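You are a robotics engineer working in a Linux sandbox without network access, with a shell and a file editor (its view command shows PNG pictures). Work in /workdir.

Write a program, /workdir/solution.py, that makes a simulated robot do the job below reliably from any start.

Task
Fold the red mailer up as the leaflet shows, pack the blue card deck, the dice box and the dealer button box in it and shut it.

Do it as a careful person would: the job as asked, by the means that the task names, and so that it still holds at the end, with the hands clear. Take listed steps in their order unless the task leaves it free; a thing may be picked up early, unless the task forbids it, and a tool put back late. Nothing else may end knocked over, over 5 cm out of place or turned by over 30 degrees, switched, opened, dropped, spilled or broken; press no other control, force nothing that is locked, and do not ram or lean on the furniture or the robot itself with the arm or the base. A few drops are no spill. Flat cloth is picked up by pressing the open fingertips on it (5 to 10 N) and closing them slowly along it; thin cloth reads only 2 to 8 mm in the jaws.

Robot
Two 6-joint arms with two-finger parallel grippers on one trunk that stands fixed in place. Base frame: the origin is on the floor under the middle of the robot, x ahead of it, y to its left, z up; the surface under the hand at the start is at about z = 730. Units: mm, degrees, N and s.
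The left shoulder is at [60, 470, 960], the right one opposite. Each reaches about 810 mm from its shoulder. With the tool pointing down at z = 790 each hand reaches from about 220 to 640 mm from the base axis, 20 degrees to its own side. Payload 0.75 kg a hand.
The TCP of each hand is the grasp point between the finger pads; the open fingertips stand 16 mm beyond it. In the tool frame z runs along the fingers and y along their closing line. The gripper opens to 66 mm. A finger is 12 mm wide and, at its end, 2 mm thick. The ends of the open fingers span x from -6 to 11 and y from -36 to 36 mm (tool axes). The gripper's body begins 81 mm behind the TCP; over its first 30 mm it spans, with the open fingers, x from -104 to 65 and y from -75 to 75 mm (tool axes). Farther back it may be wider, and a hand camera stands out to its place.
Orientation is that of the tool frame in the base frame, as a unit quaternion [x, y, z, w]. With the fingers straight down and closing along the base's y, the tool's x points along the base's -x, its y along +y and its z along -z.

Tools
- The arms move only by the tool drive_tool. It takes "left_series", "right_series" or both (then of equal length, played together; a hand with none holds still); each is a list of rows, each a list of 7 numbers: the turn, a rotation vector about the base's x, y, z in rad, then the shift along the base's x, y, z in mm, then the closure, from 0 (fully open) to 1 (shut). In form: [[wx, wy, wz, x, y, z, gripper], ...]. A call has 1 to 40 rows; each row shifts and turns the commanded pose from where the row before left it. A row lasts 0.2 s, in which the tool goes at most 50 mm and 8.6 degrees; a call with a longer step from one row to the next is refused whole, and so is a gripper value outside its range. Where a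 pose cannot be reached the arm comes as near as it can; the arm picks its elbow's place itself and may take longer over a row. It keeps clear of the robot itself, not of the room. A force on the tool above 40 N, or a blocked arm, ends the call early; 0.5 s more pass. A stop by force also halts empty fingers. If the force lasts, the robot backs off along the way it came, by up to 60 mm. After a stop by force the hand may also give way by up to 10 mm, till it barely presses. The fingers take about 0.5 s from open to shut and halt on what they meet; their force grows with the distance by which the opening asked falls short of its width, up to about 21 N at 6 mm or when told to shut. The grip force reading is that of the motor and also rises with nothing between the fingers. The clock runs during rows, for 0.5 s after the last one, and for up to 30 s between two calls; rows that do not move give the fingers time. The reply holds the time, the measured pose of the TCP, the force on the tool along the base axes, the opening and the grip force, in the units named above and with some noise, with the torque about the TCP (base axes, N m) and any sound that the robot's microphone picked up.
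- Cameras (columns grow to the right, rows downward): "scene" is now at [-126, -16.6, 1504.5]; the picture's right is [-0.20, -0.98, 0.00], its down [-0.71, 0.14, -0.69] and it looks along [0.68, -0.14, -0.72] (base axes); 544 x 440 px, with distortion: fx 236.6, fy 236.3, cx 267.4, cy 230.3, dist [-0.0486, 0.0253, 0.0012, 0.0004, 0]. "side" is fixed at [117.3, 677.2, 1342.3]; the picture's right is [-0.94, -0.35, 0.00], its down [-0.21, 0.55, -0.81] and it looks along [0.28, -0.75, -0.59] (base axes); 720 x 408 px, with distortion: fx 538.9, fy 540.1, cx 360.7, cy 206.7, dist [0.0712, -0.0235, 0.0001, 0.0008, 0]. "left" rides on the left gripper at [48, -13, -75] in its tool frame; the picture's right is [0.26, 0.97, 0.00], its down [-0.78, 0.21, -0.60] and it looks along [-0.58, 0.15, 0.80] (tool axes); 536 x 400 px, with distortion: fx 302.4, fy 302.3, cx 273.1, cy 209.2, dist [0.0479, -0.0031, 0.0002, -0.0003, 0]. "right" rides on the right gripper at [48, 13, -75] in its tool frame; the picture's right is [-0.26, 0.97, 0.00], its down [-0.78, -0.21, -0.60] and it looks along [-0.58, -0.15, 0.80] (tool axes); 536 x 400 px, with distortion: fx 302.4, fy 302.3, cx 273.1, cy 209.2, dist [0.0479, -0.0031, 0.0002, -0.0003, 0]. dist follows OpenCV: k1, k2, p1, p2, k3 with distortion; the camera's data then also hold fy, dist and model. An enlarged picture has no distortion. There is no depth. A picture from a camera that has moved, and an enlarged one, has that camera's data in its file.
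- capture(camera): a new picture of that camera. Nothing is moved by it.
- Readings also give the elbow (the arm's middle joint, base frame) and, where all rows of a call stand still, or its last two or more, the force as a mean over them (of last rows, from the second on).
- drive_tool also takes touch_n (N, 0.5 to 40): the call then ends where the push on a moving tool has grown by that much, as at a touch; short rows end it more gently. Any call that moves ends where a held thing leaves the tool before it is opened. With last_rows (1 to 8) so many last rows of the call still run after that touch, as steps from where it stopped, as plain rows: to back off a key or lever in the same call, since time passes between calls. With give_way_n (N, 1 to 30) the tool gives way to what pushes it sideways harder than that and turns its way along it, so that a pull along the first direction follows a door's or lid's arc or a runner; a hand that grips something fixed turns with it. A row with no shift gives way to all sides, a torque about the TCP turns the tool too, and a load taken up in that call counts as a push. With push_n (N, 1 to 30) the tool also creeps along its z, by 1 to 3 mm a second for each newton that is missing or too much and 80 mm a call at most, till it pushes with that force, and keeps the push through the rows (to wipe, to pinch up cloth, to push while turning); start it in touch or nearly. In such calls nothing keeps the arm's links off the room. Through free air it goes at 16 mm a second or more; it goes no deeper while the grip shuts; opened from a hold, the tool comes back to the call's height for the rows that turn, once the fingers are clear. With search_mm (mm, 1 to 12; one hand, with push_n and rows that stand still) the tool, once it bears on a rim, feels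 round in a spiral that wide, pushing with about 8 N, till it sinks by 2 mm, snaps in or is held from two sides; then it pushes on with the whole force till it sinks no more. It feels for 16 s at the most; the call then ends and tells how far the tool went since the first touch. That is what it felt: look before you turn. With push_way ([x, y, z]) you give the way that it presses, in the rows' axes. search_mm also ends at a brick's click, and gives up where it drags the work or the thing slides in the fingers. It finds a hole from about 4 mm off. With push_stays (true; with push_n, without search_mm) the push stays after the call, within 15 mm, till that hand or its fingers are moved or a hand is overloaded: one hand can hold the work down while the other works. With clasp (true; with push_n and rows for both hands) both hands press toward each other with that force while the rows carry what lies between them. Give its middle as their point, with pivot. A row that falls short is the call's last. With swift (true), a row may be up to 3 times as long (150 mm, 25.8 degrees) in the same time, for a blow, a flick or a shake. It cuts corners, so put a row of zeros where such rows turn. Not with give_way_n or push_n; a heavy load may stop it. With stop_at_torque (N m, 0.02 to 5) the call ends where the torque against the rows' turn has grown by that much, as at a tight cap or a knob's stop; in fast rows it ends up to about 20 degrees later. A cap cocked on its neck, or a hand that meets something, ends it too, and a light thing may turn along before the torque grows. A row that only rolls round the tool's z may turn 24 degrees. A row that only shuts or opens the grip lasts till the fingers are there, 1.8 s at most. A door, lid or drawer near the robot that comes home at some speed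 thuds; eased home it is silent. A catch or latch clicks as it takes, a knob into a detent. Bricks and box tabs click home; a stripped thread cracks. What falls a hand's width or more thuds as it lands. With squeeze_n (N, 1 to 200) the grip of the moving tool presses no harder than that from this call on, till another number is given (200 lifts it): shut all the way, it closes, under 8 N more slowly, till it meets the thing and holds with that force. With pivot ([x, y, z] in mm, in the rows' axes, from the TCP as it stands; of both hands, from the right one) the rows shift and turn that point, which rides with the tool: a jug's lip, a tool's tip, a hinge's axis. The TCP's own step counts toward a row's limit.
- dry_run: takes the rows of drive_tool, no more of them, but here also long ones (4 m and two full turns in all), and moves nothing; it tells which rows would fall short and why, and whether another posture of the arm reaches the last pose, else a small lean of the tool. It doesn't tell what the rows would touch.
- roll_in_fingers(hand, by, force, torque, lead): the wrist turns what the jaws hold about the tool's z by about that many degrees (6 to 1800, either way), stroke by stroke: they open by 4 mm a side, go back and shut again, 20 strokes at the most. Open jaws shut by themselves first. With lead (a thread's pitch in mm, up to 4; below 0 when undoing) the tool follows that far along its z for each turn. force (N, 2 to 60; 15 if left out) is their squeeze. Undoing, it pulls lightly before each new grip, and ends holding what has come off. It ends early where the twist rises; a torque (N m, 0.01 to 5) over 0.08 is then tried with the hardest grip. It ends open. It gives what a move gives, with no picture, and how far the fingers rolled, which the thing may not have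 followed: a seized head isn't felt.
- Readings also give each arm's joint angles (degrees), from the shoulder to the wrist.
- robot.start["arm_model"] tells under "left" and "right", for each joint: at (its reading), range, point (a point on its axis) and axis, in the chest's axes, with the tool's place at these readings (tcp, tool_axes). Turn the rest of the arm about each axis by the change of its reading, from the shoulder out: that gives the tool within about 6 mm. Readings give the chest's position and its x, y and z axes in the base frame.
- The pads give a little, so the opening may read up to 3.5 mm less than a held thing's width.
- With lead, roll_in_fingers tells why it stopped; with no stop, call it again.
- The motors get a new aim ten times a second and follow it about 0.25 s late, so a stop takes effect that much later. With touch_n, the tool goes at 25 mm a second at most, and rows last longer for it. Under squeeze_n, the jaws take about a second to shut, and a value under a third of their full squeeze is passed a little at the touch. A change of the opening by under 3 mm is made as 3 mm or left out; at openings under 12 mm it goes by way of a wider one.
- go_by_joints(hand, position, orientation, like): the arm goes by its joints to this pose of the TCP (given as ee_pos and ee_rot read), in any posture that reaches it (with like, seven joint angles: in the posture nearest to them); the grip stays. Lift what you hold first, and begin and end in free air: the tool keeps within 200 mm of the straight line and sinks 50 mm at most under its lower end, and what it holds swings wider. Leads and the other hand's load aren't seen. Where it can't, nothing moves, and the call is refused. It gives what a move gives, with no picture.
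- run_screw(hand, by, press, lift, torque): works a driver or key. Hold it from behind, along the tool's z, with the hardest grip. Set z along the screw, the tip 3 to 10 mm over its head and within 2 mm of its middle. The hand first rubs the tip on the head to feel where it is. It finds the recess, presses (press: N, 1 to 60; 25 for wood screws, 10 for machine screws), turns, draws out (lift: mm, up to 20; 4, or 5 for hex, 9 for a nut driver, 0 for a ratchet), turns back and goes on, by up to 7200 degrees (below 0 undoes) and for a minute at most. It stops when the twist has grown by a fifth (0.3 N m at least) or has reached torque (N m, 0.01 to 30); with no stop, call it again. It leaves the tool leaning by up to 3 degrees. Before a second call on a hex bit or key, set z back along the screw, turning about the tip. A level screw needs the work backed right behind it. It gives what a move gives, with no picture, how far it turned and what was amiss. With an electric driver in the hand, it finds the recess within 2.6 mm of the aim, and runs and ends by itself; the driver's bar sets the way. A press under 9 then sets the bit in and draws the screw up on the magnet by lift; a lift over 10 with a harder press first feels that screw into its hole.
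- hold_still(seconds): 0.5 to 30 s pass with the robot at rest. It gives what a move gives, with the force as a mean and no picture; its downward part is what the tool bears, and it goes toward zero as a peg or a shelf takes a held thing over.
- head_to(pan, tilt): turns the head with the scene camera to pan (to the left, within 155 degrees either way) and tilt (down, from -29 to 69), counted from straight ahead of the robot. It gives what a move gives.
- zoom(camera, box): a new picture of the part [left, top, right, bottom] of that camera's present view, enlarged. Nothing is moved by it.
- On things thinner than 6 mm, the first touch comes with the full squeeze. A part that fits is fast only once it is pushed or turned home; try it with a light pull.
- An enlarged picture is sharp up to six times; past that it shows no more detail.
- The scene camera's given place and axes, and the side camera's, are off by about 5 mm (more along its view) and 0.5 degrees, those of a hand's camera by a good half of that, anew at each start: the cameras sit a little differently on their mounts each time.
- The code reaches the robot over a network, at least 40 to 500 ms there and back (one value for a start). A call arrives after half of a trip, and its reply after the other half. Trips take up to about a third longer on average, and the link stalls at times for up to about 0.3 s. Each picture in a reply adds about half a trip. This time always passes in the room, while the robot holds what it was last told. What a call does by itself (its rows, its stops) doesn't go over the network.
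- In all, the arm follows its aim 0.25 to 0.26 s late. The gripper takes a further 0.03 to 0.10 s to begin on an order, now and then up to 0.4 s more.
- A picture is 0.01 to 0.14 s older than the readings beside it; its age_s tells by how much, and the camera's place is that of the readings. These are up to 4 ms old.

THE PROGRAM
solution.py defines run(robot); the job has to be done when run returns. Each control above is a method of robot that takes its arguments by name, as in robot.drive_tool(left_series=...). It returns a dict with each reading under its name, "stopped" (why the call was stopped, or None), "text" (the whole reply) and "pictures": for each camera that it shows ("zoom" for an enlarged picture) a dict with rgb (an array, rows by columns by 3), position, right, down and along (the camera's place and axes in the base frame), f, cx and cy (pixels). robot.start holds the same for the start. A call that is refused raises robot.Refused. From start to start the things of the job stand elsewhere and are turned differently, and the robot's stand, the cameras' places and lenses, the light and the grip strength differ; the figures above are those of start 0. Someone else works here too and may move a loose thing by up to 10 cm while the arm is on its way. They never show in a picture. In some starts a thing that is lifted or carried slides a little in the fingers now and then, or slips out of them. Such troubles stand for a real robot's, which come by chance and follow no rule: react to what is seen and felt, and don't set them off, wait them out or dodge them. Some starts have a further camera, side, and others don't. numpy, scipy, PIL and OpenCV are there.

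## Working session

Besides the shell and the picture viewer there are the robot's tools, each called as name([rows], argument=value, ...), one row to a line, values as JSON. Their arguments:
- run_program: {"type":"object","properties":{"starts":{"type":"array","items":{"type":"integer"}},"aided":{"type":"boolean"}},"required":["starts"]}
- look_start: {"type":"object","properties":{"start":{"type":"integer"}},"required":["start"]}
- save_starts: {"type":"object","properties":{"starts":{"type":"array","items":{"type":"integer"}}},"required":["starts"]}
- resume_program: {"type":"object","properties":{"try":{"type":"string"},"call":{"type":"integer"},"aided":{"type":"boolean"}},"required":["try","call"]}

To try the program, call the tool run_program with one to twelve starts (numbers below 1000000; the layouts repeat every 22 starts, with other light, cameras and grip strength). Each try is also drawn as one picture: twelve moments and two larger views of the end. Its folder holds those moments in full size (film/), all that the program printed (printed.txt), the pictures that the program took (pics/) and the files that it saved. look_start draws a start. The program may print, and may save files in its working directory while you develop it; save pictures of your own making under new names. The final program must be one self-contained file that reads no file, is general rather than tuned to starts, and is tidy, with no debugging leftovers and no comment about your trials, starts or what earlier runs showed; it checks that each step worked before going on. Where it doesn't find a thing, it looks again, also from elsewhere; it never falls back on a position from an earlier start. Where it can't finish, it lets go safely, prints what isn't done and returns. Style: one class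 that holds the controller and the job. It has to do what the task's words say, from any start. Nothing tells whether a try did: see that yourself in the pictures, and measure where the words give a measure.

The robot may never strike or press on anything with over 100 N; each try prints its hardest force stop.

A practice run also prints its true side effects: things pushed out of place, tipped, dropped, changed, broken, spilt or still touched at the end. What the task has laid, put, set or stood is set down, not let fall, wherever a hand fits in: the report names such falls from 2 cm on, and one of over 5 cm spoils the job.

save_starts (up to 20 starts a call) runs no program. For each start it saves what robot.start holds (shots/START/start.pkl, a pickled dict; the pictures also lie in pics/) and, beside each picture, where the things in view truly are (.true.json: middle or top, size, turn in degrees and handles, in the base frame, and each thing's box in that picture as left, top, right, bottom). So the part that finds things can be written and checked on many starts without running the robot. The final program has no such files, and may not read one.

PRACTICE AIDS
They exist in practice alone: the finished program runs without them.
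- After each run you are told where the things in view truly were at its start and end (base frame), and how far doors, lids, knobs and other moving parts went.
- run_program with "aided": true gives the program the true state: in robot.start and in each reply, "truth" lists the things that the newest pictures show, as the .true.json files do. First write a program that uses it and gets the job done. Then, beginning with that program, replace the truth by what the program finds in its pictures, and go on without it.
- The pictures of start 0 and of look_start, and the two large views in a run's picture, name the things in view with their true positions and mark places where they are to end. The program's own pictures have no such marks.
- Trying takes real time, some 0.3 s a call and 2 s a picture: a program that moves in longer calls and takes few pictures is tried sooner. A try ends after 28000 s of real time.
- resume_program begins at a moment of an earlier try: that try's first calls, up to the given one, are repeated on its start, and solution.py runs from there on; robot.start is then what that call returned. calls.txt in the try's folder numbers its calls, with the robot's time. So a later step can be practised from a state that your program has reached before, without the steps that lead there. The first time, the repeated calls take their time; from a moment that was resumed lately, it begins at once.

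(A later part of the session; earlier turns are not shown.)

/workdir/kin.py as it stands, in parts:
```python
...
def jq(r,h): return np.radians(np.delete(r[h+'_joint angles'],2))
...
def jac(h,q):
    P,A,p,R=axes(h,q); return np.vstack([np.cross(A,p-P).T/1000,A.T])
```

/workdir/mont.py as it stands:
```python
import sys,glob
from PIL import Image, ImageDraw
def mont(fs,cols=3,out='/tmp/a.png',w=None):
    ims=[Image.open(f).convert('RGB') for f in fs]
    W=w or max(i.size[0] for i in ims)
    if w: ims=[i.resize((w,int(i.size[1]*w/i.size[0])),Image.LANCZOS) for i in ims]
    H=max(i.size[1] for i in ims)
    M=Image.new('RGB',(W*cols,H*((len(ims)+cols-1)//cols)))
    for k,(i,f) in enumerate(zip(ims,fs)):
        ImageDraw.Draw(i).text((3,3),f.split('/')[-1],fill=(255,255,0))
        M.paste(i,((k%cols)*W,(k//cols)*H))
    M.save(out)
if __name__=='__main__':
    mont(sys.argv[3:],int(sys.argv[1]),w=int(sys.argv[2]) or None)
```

```bash
cd /workdir; cat > vis0.py <<'E'
import numpy as np,cv2
from scipy.spatial.transform import Rotation as Rot
from scipy.ndimage import map_coordinates
from scipy.optimize import least_squares
def proj(p,P,pos=None,M=None):
    if M is None: M=np.array([p['right'],p['down'],p['along']]); pos=p['position']
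    d=(P-pos)@M.T; z=np.maximum(d[...,2],1); x=d[...,0]/z; y=d[...,1]/z
    if 'dist' in p:
        k1,k2,p1,p2,k3=p['dist']; r=np.minimum(x*x+y*y,2.5); f=1+k1*r+k2*r*r
        x,y=x*f+2*p1*x*y+p2*(r+2*x*x),y*f+p1*(r+2*y*y)+2*p2*x*y
    return np.stack([p['cx']+p['f']*x,p['cy']+p.get('fy',p['f'])*y],-1)
SEG=[[(300.5,0),(300.5,62),(298,72),(290.5,79.3),(280.5,82),(244,82)],[(232,89),(211,144),(176,144),(160,134),(145,121),(136,108)],[(123,105),(123,125),(110,148),(68,148)],[(59,152),(59,165)],[(55.5,168),(53,238),(42,238)],[(20,238),(-20,238)],[(-42,238),(-53,238),(-55.5,168)],[(-59,165),(-59,152)],[(-68,148),(-110,148),(-123,125),(-123,98)],[(-126,94),(-126,12)]]
def outline(step=4):
    P=[];N=[]
    for s in SEG:
        for a,b in zip(s[:-1],s[1:]):
            a=np.array(a,float);b=np.array(b,float);L=np.linalg.norm(b-a);n=max(1,int(L/step));t=(b-a)/L
            for f in (np.arange(n)+.5)/n:
                for sg in(1,-1): P.append((a+f*(b-a))*[1,sg]); N.append(np.array([t[1],-t[0]])*[1,sg])
    return np.array(P),np.array(N)
def redness(rgb):
    f=rgb.astype('f4'); return (f[...,0]-(f[...,1]+f[...,2])/2)/(f.sum(2)/3+25)
def fitcam(p,c,a,verbose=False):
    P,N=outline(); Rm=np.array([[np.cos(a),-np.sin(a),0],[np.sin(a),np.cos(a),0],[0,0,1]])
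    W=np.c_[P,np.zeros(len(P))]@Rm.T+[c[0],c[1],733]; Nw=np.c_[N,np.zeros(len(N))]@Rm.T
    W[((p['position']-W)*Nw).sum(1)>0,2]=730
    red=redness(p['rgb']); gray=p['rgb'].astype('f4').mean(2); H,Wd=red.shape
    M0=np.array([p['right'],p['down'],p['along']]); x=np.zeros(6)
    cam=lambda x:(p['position']+x[:3],M0@Rot.from_rotvec(x[3:]/300).as_matrix().T)
    for rad in(22,14,8,4,3,3):
        uv=proj(p,W,*cam(x)); t=proj(p,W+np.cross([0,0,1],Nw),*cam(x))-uv; n=np.c_[t[:,1],-t[:,0]]; n/=np.linalg.norm(n,axis=1)[:,None]+1e-9
        n*=np.sign(((proj(p,W+Nw,*cam(x))-uv)*n).sum(1))[:,None]
        s=np.arange(-rad-3,rad+3.01,.5); S=uv[:,None]+s[None,:,None]*n[:,None]
        pr=map_coordinates(red,[S[...,1],S[...,0]],order=1,cval=np.nan); g=map_coordinates(gray,[S[...,1],S[...,0]],order=1)
        d=(pr[:,:-6]-pr[:,6:]); d=np.nan_to_num(d); d[g[:,6:]<.75*g[:,:-6]]=0
        k=d.argmax(1); i=np.arange(len(k)); ok=(d[i,k]>.3)&(k>0)&(k<d.shape[1]-1)
        kk=np.clip(k,1,d.shape[1]-2); a0,b0,c0=d[i,kk-1],d[i,kk],d[i,kk+1]
        off=s[kk+3]+.5*np.clip(.5*(a0-c0)/(a0-2*b0+c0-1e-9),-1,1)
        T=uv+off[:,None]*n
        if ok.sum()<30: return None
        r=least_squares(lambda x:np.r_[((proj(p,W[ok],*cam(x))-T[ok])*n[ok]).sum(1),x*.03],x,loss='cauchy',f_scale=rad/5); x=r.x
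    e=r.fun[:-6]
    return cam(x),(np.abs(e)<1).sum(),np.median(np.abs(e)),x,np.sqrt(np.diag(np.linalg.inv(r.jac.T@r.jac)))
E
cat > /tmp/cal.py <<'E'
import pickle,numpy as np,sys,cv2
sys.path.insert(0,'.')
from kin import *
from vis0 import *
np.set_printoptions(precision=1,suppress=True,linewidth=200)
acc=[]
U,V=np.meshgrid(np.arange(320,-150,-.333),np.arange(260,-20,-.333),indexing='ij')
out={}
for run,c,a in(('004_start0',(312.2,-45.6),7.3),('004_start5',(291,-51),-.9)):
  log=pickle.load(open(f'runs/{run}/log.pkl','rb')); a=np.radians(a)
  for l in log:
    if l[0]!='cap':continue
    f=fitcam(l[2],c,a)
    if f is None: continue
    (pos,M),n,med,x,sd=f
    if l[1] in('left','right'):
        h=l[1]; p=np.array(l[4][h+'_ee_pos']); R=Rot.from_quat(l[4][h+'_ee_rot']).as_matrix()
        dR=Rot.from_rotvec(x[3:]/300).as_matrix(); tip=p+R[:,2]*16
        tt=pos+dR@(tip-l[2]['position'])
        if n>100 and med<.5:
            out.setdefault((run,h),[]).append((jq(l[4],h),p,R,tt-dR@R[:,2]*16,dR@R))
            if run=='004_start0':print(h,n,round(med,2),'tip err',tt-tip,'rot(tool)',np.degrees(R.T@x[3:]/300),'sd',sd[:3],np.degrees(jq(l[4],h)).round())
    else: print(l[1],n,round(med,2),x)
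    if n>100 and med<.5:
      for sg in(1,-1):
        P=np.array([*c,733])+U[...,None]*[np.cos(a),np.sin(a),0]+sg*V[...,None]*[-np.sin(a),np.cos(a),0]
        uv=proj(l[2],P,pos,M).astype('f4'); im=cv2.remap(l[2]['rgb'],uv[...,0],uv[...,1],cv2.INTER_LINEAR)
        g=im.astype('f4').mean(2); w=((redness(im)>.4)|(g>75))*(1/np.linalg.norm(P-pos,axis=2)*l[2]['f'])**4
        if not acc: acc=[0,0]
        acc[0]=acc[0]+im*w[...,None]; acc[1]=acc[1]+w
pickle.dump(out,open('/tmp/cal.pkl','wb'))
im=np.clip(acc[0]/(acc[1][...,None]+1e-9)*1.5,0,255).astype('u1')[...,::-1].copy()
for u in range(-140,320,20): cv2.line(im,(0,int((320-u)/.333)),(840,int((320-u)/.333)),(200,200,200),1); cv2.putText(im,str(u),(0,int((320-u)/.333)),0,.5,(0,255,255))
for v in range(0,260,20): cv2.line(im,(int((260-v)/.333),0),(int((260-v)/.333),1500),(200,200,200),1); cv2.putText(im,str(v),(int((260-v)/.333),12),0,.5,(0,255,255))
for u,v in outline()[0]: cv2.circle(im,(round((260-v)/.333),round((320-u)/.333)),1,(0,255,0),-1)
cv2.imwrite('/tmp/a.png',im)
E
python3 /tmp/cal.py
```

```text
scene 285 0.17 [ 0.8  6.5 -2.  -1.5  0.1 -1.1]
zoom 116 0.3 [10.   2.9 -2.4 -1.4  1.8  0.9]
zoom 98 0.32 [10.1 17.1  3.6 -3.4  3.  -2.8]
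zoom 57 0.12 [30.5 -6.4 24.9  1.  12.5  1.8]
zoom 61 0.12 [16.  22.8  1.  -6.1  4.7 -2.6]
zoom 284 0.27 [ 7.   8.8 -3.8 -2.   1.  -1.1]
left 184 0.33 tip err [-2.   1.  -7.7] rot(tool) [ 1.5 -0.1 -1.1] sd [0.8 1.1 1.1] [61. 16. 94.  1. 71. 31.]
left 145 0.24 tip err [-3.2  0.8 -6.7] rot(tool) [ 1.4  0.2 -1. ] sd [0.9 2.  2.1] [61. 20. 88.  1. 72. 40.]
left 143 0.24 tip err [-3.3  1.1 -5. ] rot(tool) [ 1.4  0.9 -0.9] sd [0.9 1.6 0.9] [61. 30. 71.  0. 79. 56.]
left 161 0.31 tip err [-1.7 -1.4 -6.4] rot(tool) [ 1.1 -1.  -1.3] sd [0.7 1.  1.7] [ 55.  23.  84.   1.  74. -12.]
left 120 0.29 tip err [-3.5 -1.  -6.7] rot(tool) [ 1.2 -0.3 -1. ] sd [1.6 2.8 2.5] [56. 40. 55.  1. 86. 21.]
left 202 0.27 tip err [ 1.6 -1.1 -4.1] rot(tool) [-0.1 -0.7 -2.2] sd [0.6 0.5 0.6] [ 56.   2. 128.   6.  25. -28.]
left 161 0.19 tip err [ 3.  -2.1 -4.5] rot(tool) [-1.1 -1.2 -1.8] sd [0.3 0.3 0.4] [ 30.  24. 117.  56.  46. -92.]
left 110 0.31 tip err [-0.3 -1.4 -4.5] rot(tool) [ 0.3 -1.2 -1.9] sd [0.3 0.2 0.6] [ 48.  19. 116.   7.  47. -40.]
left 129 0.17 tip err [ 2.7 -1.3 -2.1] rot(tool) [-0.6 -1.  -1.9] sd [0.7 0.2 0.4] [ 44.  32. 100.  41.  44. -69.]
left 167 0.33 tip err [-1.5 -2.1 -4.7] rot(tool) [ 0.5 -1.3 -1.5] sd [0.6 0.3 0.6] [ 45.  38.  74.   3.  70. -46.]
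left 190 0.29 tip err [ 2.4  0.2 -3.6] rot(tool) [ 0.2 -0.8 -2.1] sd [0.3 0.3 0.5] [ 50.  10. 132.  14.  24. -24.]
left 196 0.28 tip err [ 0.  -2.1 -3.4] rot(tool) [ 0.7 -1.2 -1.7] sd [0.3 0.3 0.5] [ 39.  18. 108.  25.  57. -32.]
left 106 0.33 tip err [-3.  -2.1 -6. ] rot(tool) [ 1.3 -0.3 -1.6] sd [1.6 1.4 1.5] [45. 36. 76. 10. 68. 32.]
left 158 0.28 tip err [-1.3 -1.7 -2. ] rot(tool) [ 0.   0.7 -2.3] sd [0.8 1.3 1.7] [ 67.  12. 118. -30.  24.  64.]
left 181 0.22 tip err [ 1.1 -2.6 -2.8] rot(tool) [-0.  -1.4 -1.8] sd [0.3 0.3 0.4] [ 37.  21. 108.  35.  55. -55.]
left 117 0.38 tip err [ 0.2 -0.8 -5.3] rot(tool) [ 1.2 -0.2 -2.1] sd [0.6 0.6 2.2] [ 53.  27. 101.   3.  42.  32.]
left 174 0.2 tip err [ 1.3 -3.  -2.2] rot(tool) [-0.4 -1.4 -1.7] sd [0.6 0.4 0.8] [ 37.  16. 109.  43.  58. -64.]
right 158 0.29 tip err [ 2.   3.4 -3.6] rot(tool) [ 1.5 -2.  -3. ] sd [0.8 1.9 0.6] [65. 24. 82.  0. 74. 22.]
right 150 0.27 tip err [ 1.9  4.8 -2.5] rot(tool) [ 2.4 -0.8 -2.9] sd [0.9 1.9 1.2] [60. 20. 89.  1. 72. -8.]
right 104 0.26 tip err [ 3.   2.9 -4.2] rot(tool) [ 2.8  0.1 -3.1] sd [2.9 1.7 2.4] [ 58.  21.  86.   1.  74. -40.]
right 155 0.27 tip err [ 0.8  1.4 -2.3] rot(tool) [ 0.1 -2.3 -3. ] sd [0.8 1.9 0.8] [58. 29. 74. -1. 78. 54.]
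right 139 0.24 tip err [ 0.4  5.1 -3.1] rot(tool) [ 1.8 -2.1 -2.8] sd [0.6 2.5 1.2] [55. 29. 75. -0. 77. 29.]
right 138 0.26 tip err [ 0.8  3.8 -3.3] rot(tool) [ 1.8 -2.  -2.6] sd [1.  2.3 0.8] [55. 35. 64. -0. 82. 22.]
right 117 0.31 tip err [ 0.5  4.1 -2.7] rot(tool) [ 1.7 -1.6 -3.7] sd [0.7 1.4 1.1] [53. 26. 96.  1. 53.  6.]
right 130 0.26 tip err [-4.4  1.1 -6.9] rot(tool) [ 2.2 -0.8 -3.6] sd [0.5 0.9 1.2] [ 32.  21. 103.  41.  48.  -9.]
right 101 0.24 tip err [-0.4  4.2 -2. ] rot(tool) [ 1.3 -1.8 -2.8] sd [0.6 2.2 0.5] [47. 44. 63.  6. 70. 32.]
right 127 0.16 tip err [-0.6  5.7 -1.6] rot(tool) [ 0.6 -1.9 -3.8] sd [1.1 1.7 0.5] [59. 29. 90. -0. 50. 44.]
right 142 0.2 tip err [-6.7 10.4  2.7] rot(tool) [-0.5 -0.9 -4.2] sd [0.9 1.3 1.4] [ 60.   4. 132. -30.  23.  54.]
right 117 0.23 tip err [-1.6  7.   0.4] rot(tool) [ 1.  -1.5 -3.5] sd [0.8 3.3 1.2] [ 59.  27. 104.  -1.  45.  30.]
right 101 0.25 tip err [-7.   1.3 -6.8] rot(tool) [ 2.  -0.9 -3.3] sd [1.  1.5 1.2] [ 33.  35. 100.  60.  43.  -1.]
scene 276 0.15 [ 0.8 -0.4 -3.8 -0.5 -0.9 -2.9]
zoom 104 0.18 [ -1.8   7.1 -36.   -1.7  -8.1  -4. ]
zoom 117 0.3 [ 9.8  5.9 -2.1 -1.1  1.1 -4.5]
zoom 59 0.14 [ 25.8 -19.9  16.4   4.8   9.3   0.3]
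zoom 60 0.16 [26.7 25.6  8.  -7.   8.1 -6.7]
zoom 271 0.32 [ 7.4  1.3 -4.5 -0.7  0.3 -3. ]
```

View /tmp/a.png

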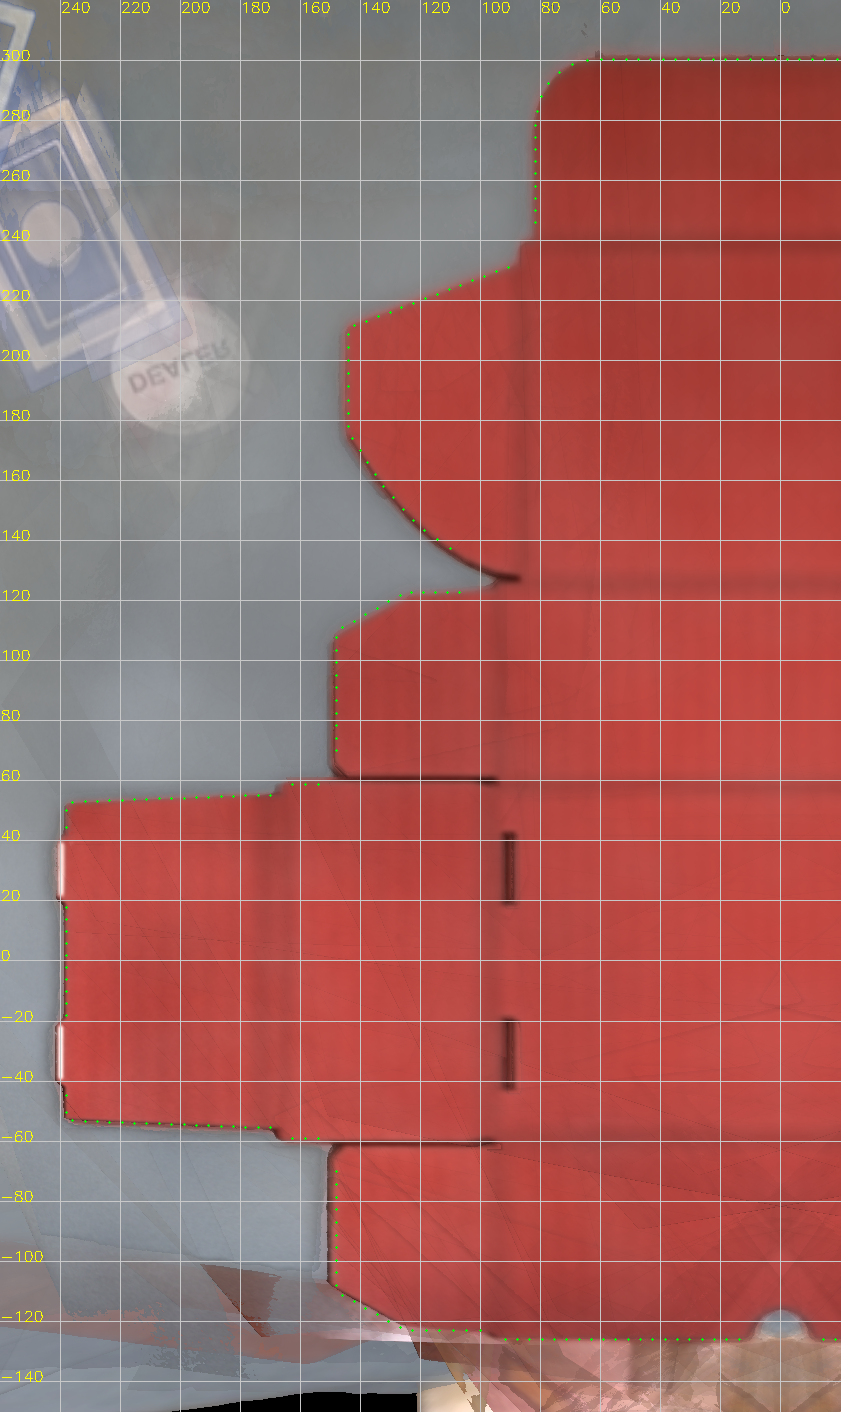

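```bash
cd /workdir
cat > core.py <<'E'
import pickle
import numpy as np
import cv2
from scipy.ndimage import map_coordinates
from scipy.optimize import least_squares
from scipy.spatial.transform import Rotation as Rot
np.set_printoptions(precision=1, suppress=True, linewidth=200)

SIDE = {'left': 1, 'right': -1}
UPPER, UPPER_BEND, FORE, HAND = np.hypot(300, 60), np.arctan2(60, 300), 300.0, 199.75
PLAY = np.radians([0.3, 0.7, 0.52, 0.22, 0.15, 0.45])
SAG = np.radians([0, 0.21, 0.14, 1.0, 0.3, 0])
TABLE = 730.0


def unit(v):
    v = np.asarray(v, float)
    return v / np.linalg.norm(v)


def rot_z(a):
    c, s = np.cos(a), np.sin(a)
    return np.array([[c, -s, 0], [s, c, 0], [0, 0, 1]])


def rot_y(a):
    c, s = np.cos(a), np.sin(a)
    return np.array([[c, 0, s], [0, 1, 0], [-s, 0, c]])


def rot_x(a):
    c, s = np.cos(a), np.sin(a)
    return np.array([[1, 0, 0], [0, c, -s], [0, s, c]])


def turn(vec):
    return cv2.Rodrigues(np.asarray(vec, float))[0]


def turn_of(R):
    return Rot.from_matrix(R).as_rotvec()


def frame(z, y):
    z = unit(z)
    y = unit(np.asarray(y, float) - z * np.dot(y, z))
    return np.column_stack([np.cross(y, z), y, z])


def chain(hand, q):
    s = -SIDE[hand]
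    a = rot_z(s * q[0])
    f = a @ rot_y(q[1] + q[2])
    g = f @ rot_z(s * q[3])
    R = g @ rot_y(q[4]) @ rot_z(s * q[5])
    b = np.array([60.0, -470.0 * s, 960.0])
    e = b + (a @ rot_y(q[1] + UPPER_BEND))[:, 2] * UPPER
    w = e + f[:, 2] * FORE
    axes = np.array([[0, 0, s], a[:, 1], a[:, 1], s * f[:, 2], g[:, 1], s * R[:, 2]])
    return w + R[:, 2] * HAND, R, np.array([b, b, e, w, w, w]), axes


def forward(hand, q):
    return chain(hand, q)[:2]


def weight_torque(hand, q):
    p, R, at, axes = chain(hand, q)
    torque = np.zeros(6)
    for centre, mass, n in (((at[1] + at[2]) / 2, 0.9, 2), ((at[2] + at[3]) / 2, 0.7, 3), (p + R @ [-15, 0, -110], 0.7, 6)):
        arm = centre - at[:n]
        torque[:n] += (axes[:n, 0] * arm[:, 1] - axes[:n, 1] * arm[:, 0]) * mass * 9.81e-3
    return torque


def inverse(hand, p, R, near=None):
    s = -SIDE[hand]
    w = p - R[:, 2] * HAND - [60.0, -470.0 * s, 960.0]
    heading, out = np.arctan2(w[1], w[0]), np.hypot(w[0], w[1])
    bend = np.arccos(np.clip((w @ w - UPPER ** 2 - FORE ** 2) / (2 * UPPER * FORE), -1, 1))
    lean = np.arctan2(out, w[2]) - np.arctan2(FORE * np.sin(bend), UPPER + FORE * np.cos(bend))
    M = (rot_z(heading) @ rot_y(lean + bend)).T @ R
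    q = np.array([s * heading, lean - UPPER_BEND, bend + UPPER_BEND, s * np.arctan2(M[1, 2], M[0, 2]),
                  np.arccos(np.clip(M[2, 2], -1, 1)), s * np.arctan2(M[2, 1], -M[2, 0])])
    if near is None:
        return q
    other = q * [1, 1, 1, 1, -1, 1] - np.pi * np.sign(q) * [0, 0, 0, 1, 0, 1]
    return min((q, other), key=lambda x: np.abs(x - near).sum())


class Core:
    def __init__(self, robot):
        self.robot = robot
        self.now = robot.start
        self.log = []
        self.offset = {h: np.zeros(6) for h in SIDE}
        self.flex = {h: np.radians([0, 0.08, 0.08, 0, 0, 0]) for h in SIDE}
        self.way = {h: np.zeros(6) for h in SIDE}
        self.grip = {h: 1 - self.now[h + '_gripper_width'] / 66 for h in SIDE}
        self.command, self.aim, self.wish = {}, {}, {}
        for h in SIDE:
            self.resync(h)

    def joints(self, hand):
        return np.radians(np.delete(self.now[hand + '_joint angles'], 2))

    def true_joints(self, hand, q):
        return q + self.offset[hand] - self.flex[hand] * weight_torque(hand, q)

    def pose(self, hand):
        return forward(hand, self.true_joints(hand, self.joints(hand)))

    def resync(self, hand):
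        q = self.joints(hand)
        self.command[hand] = forward(hand, q + SAG * weight_torque(hand, q))
        self.aim[hand], self.wish[hand] = self.pose(hand), q
        self.way[hand] = np.zeros(6)

    def steps(self, hand, path, speed, spin):
        p, R = self.aim[hand]
        g = self.grip[hand]
        out = []
        for p1, R1, g1 in path:
            g1 = g if g1 is None else g1
            w = turn_of(R1 @ R.T)
            n = int(np.ceil(max(np.linalg.norm(p1 - p) / speed, np.degrees(np.linalg.norm(w)) / spin, 1)))
            out += [(p + (p1 - p) * k / n, turn(w * k / n) @ R, g1) for k in range(1, n + 1)]
            p, R, g = p1, R1, g1
        return out

    def rows(self, hand, steps):
        rows = []
        for p, R, g in steps:
            q = inverse(hand, p, R, self.wish[hand])
            load = weight_torque(hand, q)
            q = q - self.offset[hand] + self.flex[hand] * load
            self.way[hand] = np.clip(self.way[hand] + (q - self.wish[hand]) / np.radians(0.1), -1, 1)
            cp, cR = forward(hand, q + SAG * load + PLAY * self.way[hand])
            w, d = turn_of(cR @ self.command[hand][1].T), cp - self.command[hand][0]
            w, d = w / max(1, np.linalg.norm(w) / 0.149), d / max(1, np.linalg.norm(d) / 49.5)
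            rows.append([float(x) for x in (*w, *d, np.clip(g, 0, 1))])
            self.command[hand] = self.command[hand][0] + d, turn(w) @ self.command[hand][1]
            self.wish[hand], self.aim[hand], self.grip[hand] = q, (p, R), g
        return rows

    def move(self, speed=25, spin=6, free=False, rest=0, left=None, right=None, **options):
        steps = {h: self.steps(h, path, speed, spin) for h, path in (('left', left), ('right', right)) if path}
        n = max(len(s) for s in steps.values()) + rest
        for i in range(0, n, 40):
            series = {h + '_series': self.rows(h, (s + s[-1:] * n)[i:min(n, i + 40)]) for h, s in steps.items()}
            self.now = self.robot.drive_tool(**series, **options)
            self.log.append(('move', series, {h: self.aim[h] for h in steps}, {k: v for k, v in self.now.items() if k != 'pictures'}))
            extra = [l for l in self.now['text'].split('\n') if not l.startswith(('clock', 'left_', 'right_', 'chest', 'head pan')) and 'joints allow' not in l]
            if extra:
                print('  !!', extra)
            if self.now['stopped']:
                for h in steps:
                    self.resync(h)
                return False
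        if free:
            for h in steps:
                self.learn(h)
        return True

    def learn(self, hand):
        q = self.joints(hand)
        miss = q - self.wish[hand]
        qc = inverse(hand, *self.command[hand], q)
        self.command[hand] = forward(hand, qc + miss * np.abs(self.way[hand]))
        self.wish[hand] = q

    def goto(self, tol=2.0, tries=2, **kw):
        ok = self.move(free=True, **kw)
        for _ in range(tries):
            off = {h: [(*self.aim[h], None)] for h in SIDE if kw.get(h) and np.linalg.norm(self.pose(h)[0] - self.aim[h][0]) > tol}
            if not ok or not off:
                break
            ok = self.move(free=True, rest=1, **off)
        return ok
E
cat > dev.py <<'E'

SHORT={'left back ear':'LBE','left front ear':'LFE','right back ear':'RBE','right front ear':'RFE','left outer wall':'LO','left wall top':'LT','left inner wall':'LI','right outer wall':'RO','right wall top':'RT','right inner wall':'RI','back wall':'B','front wall':'F','lid':'LID','tuck flap':'TK','left lid wing':'LW','right lid wing':'RW'}
class Dev(Core):
    def truth_box(s):
        t=[t for t in s.now['truth'] if t['name']=='red mailer'][0]
        s.c=np.array([*t['centre'][:2],TABLE]); s.M=rot_z(np.radians(t['yaw']+90))
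    def at(s,uvw,z,y,g=1,tip=(0,0,16)):
        R=s.M@frame(z,y); return s.c+s.M@np.asarray(uvw,float)-R@np.asarray(tip,float),R,g
    def st(s,tag='',h=None,tip=(0,0,16),r=None):
        r=r or s.now; T=r['truth']; m=[t for t in T if t['name']=='red mailer']
        a={SHORT[t['name'][11:]]:round(t['now']) for t in T if t['name'][11:] in SHORT}
        o=f"{tag:10s} t={s.now['clock']:.0f} "
        if m: o+=f"box {m[0]['centre']} {m[0]['yaw']+90:.0f} tilt {m[0]['tilt']} "
        for k in ([h] if isinstance(h,str) else h or []):
            p,R=s.pose(k); o+=f"{k[0]}:{s.M.T@(p+R@np.array(tip,float)-s.c)} F{s.M.T@np.array(s.now[k+'_wrist_force'])} w{s.now[k+'_gripper_width']:.0f} "
        print(o,' '.join(f'{k}={v}' for k,v in sorted(a.items()) if v), '| seen0:',','.join(k for k,v in sorted(a.items()) if not v) if r is not s.now else '')
    def shot(s,cam='scene',uvw=(0,0,40),size=220):
        if cam in SIDE:
            r=s.robot.capture(camera=cam)
        else:
            if not hasattr(s,'cams'): s.cams={}
            if cam not in s.cams: s.cams[cam]=s.robot.capture(camera=cam)['pictures'][cam]
            p=s.cams[cam]; d=s.c+s.M@np.array(uvw,float)-p['position']; k=p['f']/(d@p['along'])
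            x=p['cx']+k*d@p['right']; y=p['cy']+k*d@p['down']; w=k*size; hh=w*p['rgb'].shape[0]/p['rgb'].shape[1]
            r=s.robot.zoom(camera=cam,box=[float(x-w),float(y-hh),float(x+w),float(y+hh)])
        s.log.append(('pic',cam,list(r['pictures'].values())[0],r.get('truth'),{k:v for k,v in s.now.items() if k not in('pictures','truth')}))
        if 'truth' in r: s.now=dict(s.now,truth=r['truth'])
        return r
    def save(s): pickle.dump(s.log,open('log.pkl','wb'))
def lean(tilt,az):
    t,a=np.radians([tilt,az]); return np.array([np.sin(t)*np.cos(a),np.sin(t)*np.sin(a),-np.cos(t)])
E
cat > e1.py <<'E'
def run(robot):
    s=Dev(robot); s.truth_box(); robot.head_to(pan=-8,tilt=58)
    zl=lean(15,-90); 
    s.goto(left=[s.at((0,60,150),zl,(0,1,0))],right=[s.at((0,-260,200),lean(0,90),(0,1,0),0.5)])
    s.goto(left=[s.at((0,60,20),zl,(0,1,0))]); s.st('pre','left')
    s.move(left=[s.at((0,60,-12),zl,(0,1,0))],speed=8); s.st('hold','left')
    z=lean(50,90); g=.5; tip=(0,-16.5,16)
    A=lambda v,w,g=g,z=z:s.at((0,v,w),z,(0,1,0),g,tip)
    s.goto(right=[A(-260,60)]);s.goto(right=[A(-255,15)]); s.st('above','right',tip)
    s.shot('right'); s.shot('scene',(0,-200,0),130)
    s.move(right=[A(-255,-5)],speed=5); s.st('down','right',tip); s.shot('right')
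    for v in(-245,-238,-232,-226,-220):
        s.move(right=[A(v,-4)],speed=3); s.st(f'in{v}','right',tip); s.shot('right')
    for w in(5,12,20,35):
        s.move(right=[A(-220+w*.2,w)],speed=3); s.st(f'up{w}','right',tip); s.shot('right')
    s.shot('scene',(0,-200,0),130)
    s.save()
E
cat core.py dev.py e1.py > solution.py
```

```text
(no output)
```

run_program(starts=[0], aided=true)

```text
start 0: the program ran to its end; ended at 40 s after 35 calls; force stops 0; side effects: mo box is still touched; mo box right inner is still touched; picture: runs/005_start0/film.png
truly, at the start (base frame, mm): red mailer middle [312.0, -46.0, 731.0], turned -83.0 degrees; blue card deck middle [551.0, 270.0, 739.0], turned -101.0 degrees; red mailer inside top [316.0, -45.0, 733.0], turned -83.0 degrees; dice box middle [527.0, -207.0, 739.0], turned 27.0 degrees; dealer button box middle [532.0, -305.0, 738.0], turned 78.0 degrees; red mailer left back ear middle [388.0, 86.0, 731.0], turned to 0.0 degrees (shut 90.0, open 0.0); red mailer left outer wall middle [295.0, 86.0, 731.0], turned to -0.0 degrees (shut 90.0, open 0.0); red mailer left wall top middle [291.0, 123.0, 731.0], turned to 0.0 degrees (shut 90.0, open 0.0); red mailer left inner wall middle [286.0, 159.0, 731.0], turned to 0.0 degrees (shut 90.0, open 0.0); red mailer back wall middle [404.0, -34.0, 731.0], turned to -0.0 degrees (shut 90.0, open 0.0); red mailer left front ear middle [206.0, 63.0, 731.0], turned to -0.0 degrees (shut 90.0, open 0.0); red mailer left lid wing middle [481.0, 89.0, 731.0], turned to 0.0 degrees (shut 90.0, open 0.0); red mailer right inner wall middle [338.0, -251.0, 731.0], turned to 0.0 degrees (shut 90.0, open 0.0); red mailer right wall top middle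 [333.0, -214.0, 731.0], turned to 0.0 degrees (shut 90.0, open 0.0); red mailer right back ear middle [418.0, -154.0, 731.0], turned to 0.0 degrees (shut 90.0, open 0.0); red mailer right outer wall middle [329.0, -177.0, 731.0], turned to -0.0 degrees (shut 90.0, open 0.0)
truly, at the end (base frame, mm): red mailer middle [315.0, -37.0, 731.0], turned -83.0 degrees; blue card deck middle [551.0, 270.0, 739.0], turned -101.0 degrees; red mailer inside top [319.0, -36.0, 733.0], turned -83.0 degrees; dice box middle [527.0, -207.0, 739.0], turned 27.0 degrees; dealer button box middle [532.0, -305.0, 738.0], turned 78.0 degrees; red mailer right inner wall middle [338.0, -239.0, 745.0], turned to 11.0 degrees (shut 90.0, open 0.0); red mailer right wall top middle [334.0, -205.0, 732.0], turned to 11.0 degrees (shut 90.0, open 0.0); red mailer left outer wall middle [300.0, 95.0, 731.0], turned to 0.0 degrees (shut 90.0, open 0.0); red mailer back wall middle [408.0, -26.0, 731.0], turned to 0.0 degrees (shut 90.0, open 0.0); red mailer front wall middle [223.0, -47.0, 732.0], turned to 0.1 degrees (shut 90.0, open 0.0); red mailer right outer wall middle [330.0, -168.0, 731.0], turned to 0.0 degrees (shut 90.0, open 0.0); red mailer left back ear middle [392.0, 94.0, 732.0], turned to 0.0 degrees (shut 90.0, open 0.0); red mailer left front ear middle [210.0, 73.0, 732.0], turned to 0.0 degrees (shut 90.0, open 0.0); red mailer left wall top middle [296.0, 132.0, 732.0], turned to -0.0 degrees (shut 90.0, open 0.0); red mailer right front ear middle [238.0, -168.0, 732.0], turned to -0.0 degrees (shut 90.0, open 0.0); red mailer right back ear middle [420.0, -147.0, 732.0], turned to 0.2 degrees (shut 90.0, open 0.0)
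truly, parts that move: red mailer left back ear turns from 90 (shut) to 0 (open) degrees: 0 at the start, 0 to 0 on the way, 0 at the end; red mailer left outer wall turns from 90 (shut) to 0 (open) degrees: -0 at the start, -0 to -0 on the way, 0 at the end; red mailer left wall top turns from 90 (shut) to 0 (open) degrees: 0 at the start, 0 to 0 on the way, -0 at the end; red mailer left inner wall turns from 90 (shut) to 0 (open) degrees: 0 at the start, 0 to 0 on the way, -0 at the end; red mailer back wall turns from 90 (shut) to 0 (open) degrees: -0 at the start, -0 to -0 on the way, 0 at the end; red mailer left front ear turns from 90 (shut) to 0 (open) degrees: -0 at the start, -0 to -0 on the way, 0 at the end; red mailer left lid wing turns from 90 (shut) to 0 (open) degrees: 0 at the start, 0 to 0 on the way, 0 at the end; red mailer right inner wall turns from 90 (shut) to 0 (open) degrees: 0 at the start, 0 to 11 on the way, 11 at the end
pre        t=10 box [312.0, -46.0, 731.0] 7 tilt 0 l:[ 0.6 57.9 21.8] F[  2.4 -10.2  -5.4] w0   | seen0: 
hold       t=12 box [314.0, -49.0, 731.0] 7 tilt 0 l:[ 4.1 54.8 -3.8] F[-5.1  8.4  9.3] w0   | seen0: 
above      t=17 box [315.0, -50.0, 731.0] 7 tilt 0 r:[   0.9 -255.6   15.5] F[-4.9 -1.7  3.9] w33   | seen0: 
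down       t=21 box [315.0, -50.0, 731.0] 7 tilt 0 r:[   0.2 -256.3    3.2] F[-14.8  -9.6  31.6] w29   | seen0: 
in-245     t=23 box [315.0, -50.0, 731.0] 7 tilt 0 r:[   3.8 -254.     4.3] F[ -3.  -13.7  15.6] w31   | seen0: 
in-238     t=25 box [315.0, -50.0, 731.0] 7 tilt 0 r:[   7.3 -251.     4.6] F[ -3.  -13.4  15.4] w32   | seen0: 
in-232     t=27 box [315.0, -51.0, 731.0] 7 tilt 0 r:[   9.1 -246.8    4.5] F[ -2.5 -15.1  18.2] w32   | seen0: 
in-226     t=29 box [315.0, -47.0, 731.0] 7 tilt 0 r:[  13.6 -241.4    4.9] F[ -4.  -13.7  16.4] w32   | seen0: 
in-220     t=31 box [315.0, -41.0, 731.0] 7 tilt 0 r:[  16.3 -234.9    4.9] F[ -2.7 -11.5  14.7] w32   | seen0: 
up5        t=33 box [315.0, -37.0, 731.0] 7 tilt 0 r:[   6.9 -230.2    5.1] F[ 3.4 -9.3 -4. ] w34   | seen0: 
up12       t=35 box [315.0, -37.0, 731.0] 7 tilt 0 r:[   3.7 -229.4    9.9] F[ 4.2 -7.6 -7.4] w34  RI=1 RT=1 | seen0: 
up20       t=37 box [315.0, -37.0, 731.0] 7 tilt 0 r:[   3.9 -228.8   16.4] F[ 4.5 -8.6 -6.3] w34  RI=4 RT=4 | seen0: 
up35       t=39 box [315.0, -37.0, 731.0] 7 tilt 0 r:[   3.  -224.1   31.8] F[ 4.2 -6.2 -5.8] w34  RI=11 RT=11 | seen0:
```

```bash
cd /workdir; ls runs/005_start0/pics/*.png | tr '\n' ' '; python3 mont.py 3 540 $(ls runs/005_start0/pics/*zoom.png) $(ls runs/005_start0/pics/0[1-9]*right.png | sed -n '2p;5p;8p;11p')
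```

```text
runs/005_start0/pics/000_left.png runs/005_start0/pics/000_right.png runs/005_start0/pics/000_scene.png runs/005_start0/pics/000_side.png runs/005_start0/pics/015_right.png runs/005_start0/pics/016_scene.png runs/005_start0/pics/017_zoom.png runs/005_start0/pics/019_right.png runs/005_start0/pics/021_right.png runs/005_start0/pics/024_right.png runs/005_start0/pics/026_right.png runs/005_start0/pics/029_right.png runs/005_start0/pics/031_right.png runs/005_start0/pics/033_right.png runs/005_start0/pics/036_right.png runs/005_start0/pics/038_right.png runs/005_start0/pics/040_right.png runs/005_start0/pics/041_zoom.png 
```

View /tmp/a.png

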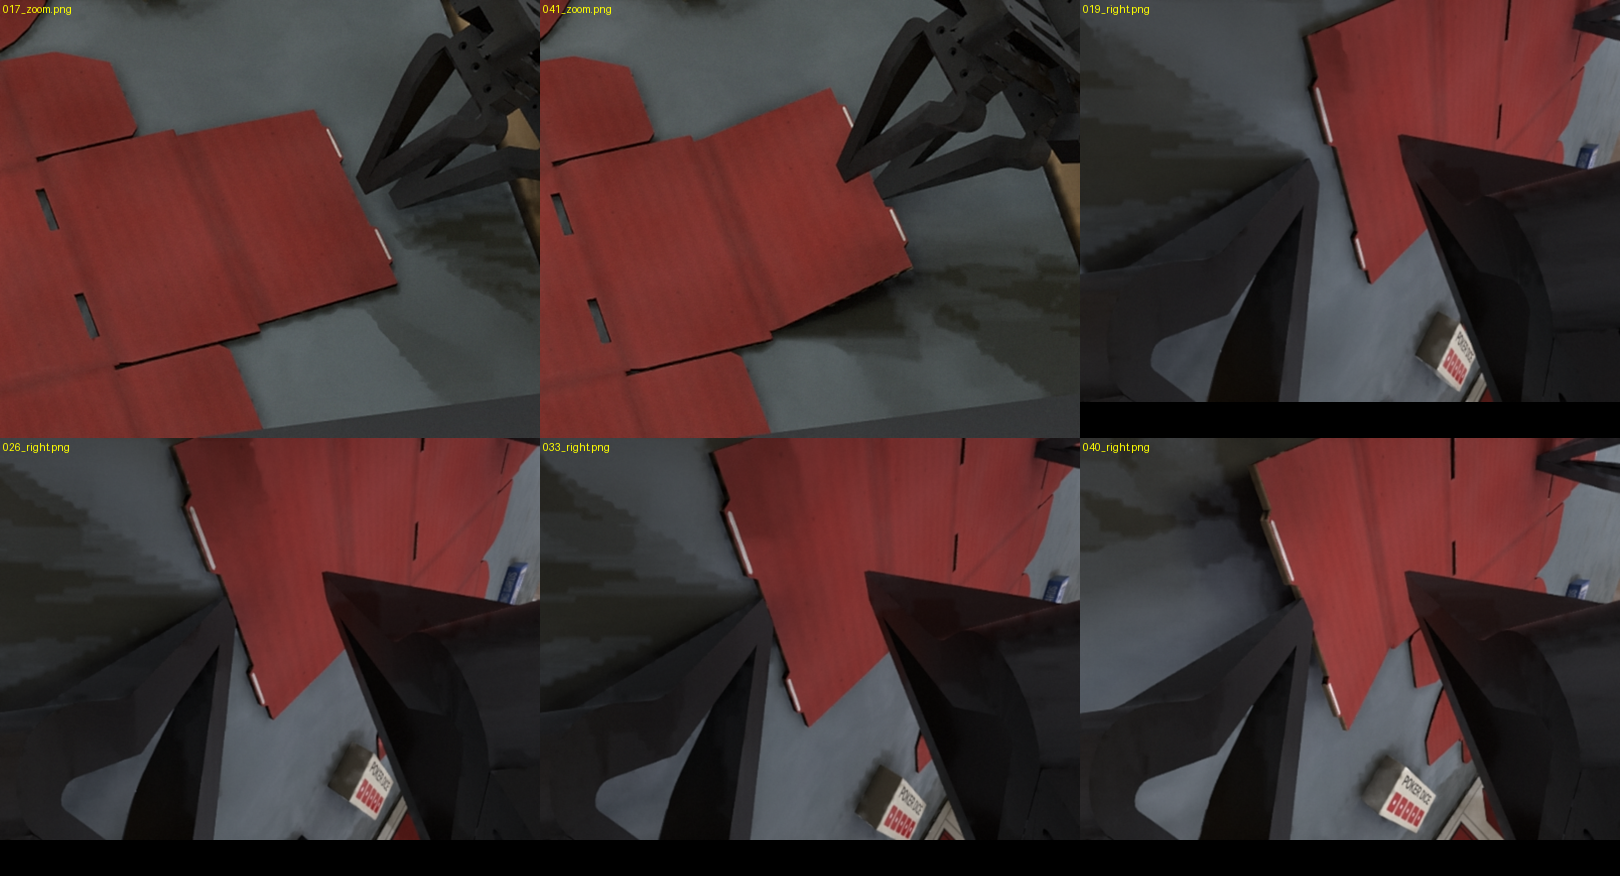

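```bash
cd /workdir; cat > e2.py <<'E'
def run(robot):
    s=Dev(robot); s.truth_box(); robot.head_to(pan=-8,tilt=58)
    zl=lean(30,-70); 
    s.goto(left=[s.at((85,30,150),zl,(0,1,0))],right=[s.at((88,-200,200),lean(0,90),(0,1,0),0.5)])
    s.goto(left=[s.at((85,30,20),zl,(0,1,0))]); s.st('pre','left')
    s.move(left=[s.at((85,30,-12),zl,(0,1,0))],speed=8); s.st('hold','left'); s.truth_box()
    z=lean(45,90); g=0; tip=(0,-33,16)
    A=lambda v,w,g=g,z=z:s.at((88,v,w),z,(0,1,0),g,tip)
    arc=lambda a,r:A(-95-r*np.cos(np.radians(a)),1.5+r*np.sin(np.radians(a)))
    s.goto(right=[A(-170,60)]);s.goto(right=[A(-165,15)]); s.st('above','right',tip)
    s.move(right=[A(-162,1.5)],speed=3); s.st('down','right',tip)
    s.move(right=[A(-143,1.5)],speed=3); s.st('in','right',tip)
    s.move(right=[arc(a,48) for a in(5,10,20,30)],speed=3); s.shot('right'); s.st('30','right',tip)
    s.move(right=[A(-170,25)],speed=8); s.shot('right'); s.st('rel','right',tip)
    s.move(right=[A(-162,1.5),A(-143,1.5)]+[arc(a,48) for a in(5,10,20,30,40)]+[arc(50,35)],speed=4); s.shot('right'); s.st('50','right',tip)
    s.move(right=[A(-170,15)],speed=8); s.shot('right'); s.st('rel','right',tip)
    g=1; tip=(0,0,16)
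    A=lambda v,w,g=g,z=lean(55,90):s.at((88,v,w),z,(1,0,0),g,tip) if 0 else s.at((88,v,w),z,(0,1,0),g,tip)
    s.move(right=[A(-170,15)])
    for a in(70,90,110,130,150,170):
        s.move(right=[A(-160,6),A(-130,8)]+[arc(b,35) for b in range(40,a+1,10)],speed=5); s.shot('right'); s.st(f'{a}','right',tip)
        s.move(right=[arc(b,40) for b in range(a,60,-20)]+[A(-170,25)],speed=10); s.shot('right'); s.st('rel','right',tip)
        s.now=robot.hold_still(seconds=10);  s.st('10s')
    s.now=robot.hold_still(seconds=30);  s.st('30s')
    s.now=robot.hold_still(seconds=30);  s.st('30s')
    s.save()
E
cat core.py dev.py e2.py > solution.py
```

```text
(no output)
```

run_program(starts=[0], aided=true)

```text
start 0: the program ran to its end; ended at 236 s after 54 calls; force stops 0; side effects: mo box back is still touched; picture: runs/006_start0/film.png
truly, at the start (base frame, mm): red mailer middle [312.0, -46.0, 731.0], turned -83.0 degrees; blue card deck middle [551.0, 270.0, 739.0], turned -101.0 degrees; red mailer inside top [316.0, -45.0, 733.0], turned -83.0 degrees; dice box middle [527.0, -207.0, 739.0], turned 27.0 degrees; dealer button box middle [532.0, -305.0, 738.0], turned 78.0 degrees; red mailer left back ear middle [388.0, 86.0, 731.0], turned to 0.0 degrees (shut 90.0, open 0.0); red mailer left outer wall middle [295.0, 86.0, 731.0], turned to -0.0 degrees (shut 90.0, open 0.0); red mailer left wall top middle [291.0, 123.0, 731.0], turned to 0.0 degrees (shut 90.0, open 0.0); red mailer left inner wall middle [286.0, 159.0, 731.0], turned to 0.0 degrees (shut 90.0, open 0.0); red mailer back wall middle [404.0, -34.0, 731.0], turned to -0.0 degrees (shut 90.0, open 0.0); red mailer left front ear middle [206.0, 63.0, 731.0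], turned to -0.0 degrees (shut 90.0, open 0.0); red mailer left lid wing middle [481.0, 89.0, 731.0], turned to 0.0 degrees (shut 90.0, open 0.0); red mailer right inner wall middle [338.0, -251.0, 731.0], turned to 0.0 degrees (shut 90.0, open 0.0); red mailer right wall top middle [333.0, -214.0, 731.0], turned to 0.0 degrees (shut 90.0, open 0.0); red mailer right back ear middle [418.0, -154.0, 731.0], turned to 0.0 degrees (shut 90.0, open 0.0); red mailer right outer wall middle [329.0, -177.0, 731.0], turned to -0.0 degrees (shut 90.0, open 0.0)
truly, at the end (base frame, mm): red mailer middle [314.0, -50.0, 731.0], turned -84.0 degrees; blue card deck middle [551.0, 270.0, 739.0], turned -101.0 degrees; red mailer inside top [318.0, -49.0, 733.0], turned -84.0 degrees; dice box middle [527.0, -207.0, 739.0], turned 27.0 degrees; dealer button box middle [532.0, -305.0, 738.0], turned 78.0 degrees; red mailer back wall middle [407.0, -40.0, 731.0], turned to 0.0 degrees (shut 90.0, open 0.0); red mailer right wall top middle [333.0, -219.0, 732.0], turned to -0.0 degrees (shut 90.0, open 0.0); red mailer right inner wall middle [337.0, -255.0, 732.0], turned to 0.0 degrees (shut 90.0, open 0.0); red mailer left back ear middle [392.0, 81.0, 732.0], turned to 0.0 degrees (shut 90.0, open 0.0); red mailer right back ear middle [415.0, -130.0, 758.0], turned to 98.3 degrees (shut 90.0, open 0.0); red mailer right outer wall middle [329.0, -181.0, 732.0], turned to 0.0 degrees (shut 90.0, open 0.0); red mailer lid middle [498.0, -30.0, 731.0], turned to 0.0 degrees (shut 90.0, open 0.0); red mailer left lid wing middle [486.0, 82.0, 732.0], turned to 0.0 degrees (shut 90.0, open 0.0); red mailer right lid wing middle [510.0, -141.0, 732.0], turned to 0.0 degrees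 (shut 90.0, open 0.0); red mailer left outer wall middle [300.0, 82.0, 732.0], turned to 0.0 degrees (shut 90.0, open 0.0); red mailer left wall top middle [296.0, 119.0, 732.0], turned to -0.0 degrees (shut 90.0, open 0.0)
truly, parts that move: red mailer left back ear turns from 90 (shut) to 0 (open) degrees: 0 at the start, 0 to 0 on the way, 0 at the end; red mailer left outer wall turns from 90 (shut) to 0 (open) degrees: -0 at the start, -0 to -0 on the way, 0 at the end; red mailer left wall top turns from 90 (shut) to 0 (open) degrees: 0 at the start, 0 to 0 on the way, -0 at the end; red mailer left inner wall turns from 90 (shut) to 0 (open) degrees: 0 at the start, 0 to 0 on the way, 0 at the end; red mailer back wall turns from 90 (shut) to 0 (open) degrees: -0 at the start, -0 to -0 on the way, 0 at the end; red mailer left front ear turns from 90 (shut) to 0 (open) degrees: -0 at the start, -0 to -0 on the way, -0 at the end; red mailer left lid wing turns from 90 (shut) to 0 (open) degrees: 0 at the start, 0 to 0 on the way, 0 at the end; red mailer right inner wall turns from 90 (shut) to 0 (open) degrees: 0 at the start, 0 to 0 on the way, 0 at the end
w66   | seen0: 
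in         t=20 box [315.0, -49.0, 731.0] 7 tilt 0 r:[  93.3 -151.4    2.7] F[-6.8 -6.   4.1] w66   | seen0: 
30         t=23 box [313.0, -48.0, 732.0] 6 tilt 0 r:[  88.5 -145.    25.7] F[-0.1 -2.1 -5.9] w66  RBE=4 | seen0: 
rel        t=26 box [313.0, -48.0, 732.0] 6 tilt 0 r:[  86.4 -172.1   25.9] F[ 7.6  2.4 -6.6] w66  RBE=4 | seen0: 
50         t=33 box [314.0, -49.0, 731.0] 6 tilt 0 r:[  89.3 -122.5   29.5] F[-7.2 -5.4  2.7] w66  RBE=51 | seen0: 
rel        t=36 box [314.0, -49.0, 731.0] 6 tilt 0 r:[  87.1 -172.    16.6] F[1.3 2.2 3.9] w66  RBE=24 | seen0: 
70         t=42 box [314.0, -49.0, 731.0] 6 tilt 0 r:[  90.1 -109.7   33.4] F[ 1.2 -2.4 -5.3] w0  RBE=75 | seen0: 
rel        t=45 box [314.0, -49.0, 732.0] 6 tilt 0 r:[  86.7 -170.7   25.8] F[1.6 0.  3.2] w0  RBE=37 | seen0: 
10s        t=57 box [314.0, -49.0, 731.0] 6 tilt 0  RBE=37 | seen0: 
90         t=63 box [314.0, -49.0, 731.0] 6 tilt 0 r:[ 91.2 -98.3  37.8] F[-3.9 -2.7 -1.3] w0  RBE=96 | seen0: 
rel        t=66 box [314.0, -49.0, 731.0] 6 tilt 0 r:[  85.3 -169.1   24. ] F[2.1 1.9 3.9] w0  RBE=50 | seen0: 
10s        t=78 box [314.0, -49.0, 731.0] 6 tilt 0  RBE=50 | seen0: 
110        t=84 box [314.0, -49.0, 731.0] 6 tilt 0 r:[ 90.2 -85.9  35.6] F[-6.6 -4.4  5. ] w0  RBE=116 | seen0: 
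rel        t=88 box [314.0, -49.0, 731.0] 6 tilt 0 r:[  84.9 -171.7   24.6] F[0.8 1.8 3.1] w0  RBE=61 | seen0: 
10s        t=100 box [314.0, -49.0, 731.0] 6 tilt 0  RBE=61 | seen0: 
130        t=107 box [314.0, -49.0, 731.0] 6 tilt 0 r:[ 90.6 -74.4  29.4] F[-6.2 -4.7  5.8] w0  RBE=138 | seen0: 
rel        t=112 box [314.0, -49.0, 731.0] 6 tilt 0 r:[  84.  -169.8   23.5] F[1.4 1.4 2.3] w0  RBE=73 | seen0: 
10s        t=123 box [314.0, -49.0, 731.0] 6 tilt 0  RBE=73 | seen0: 
150        t=131 box [314.0, -50.0, 731.0] 6 tilt 0 r:[ 89.9 -66.2  19.1] F[-5.2 -4.4  6.6] w0  RBE=160 | seen0: 
rel        t=136 box [314.0, -50.0, 731.0] 6 tilt 0 r:[  85.4 -171.2   23.2] F[1.2 0.7 3.3] w0  RBE=86 | seen0: 
10s        t=147 box [314.0, -50.0, 731.0] 6 tilt 0  RBE=86 | seen0: 
170        t=158 box [314.0, -50.0, 732.0] 6 tilt 0 r:[ 90.3 -61.8  11.1] F[-8.1 -6.8 11.4] w0  RBE=172 | seen0: 
rel        t=163 box [314.0, -50.0, 732.0] 6 tilt 0 r:[  84.6 -170.5   21.4] F[1.6 1.2 3.3] w0  RBE=98 | seen0: 
10s        t=174 box [314.0, -50.0, 732.0] 6 tilt 0  RBE=98 | seen0: 
30s        t=205 box [314.0, -50.0, 731.0] 6 tilt 0  RBE=98 | seen0: 
30s        t=236 box [314.0, -50.0, 731.0] 6 tilt 0  RBE=98 | seen0:
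```

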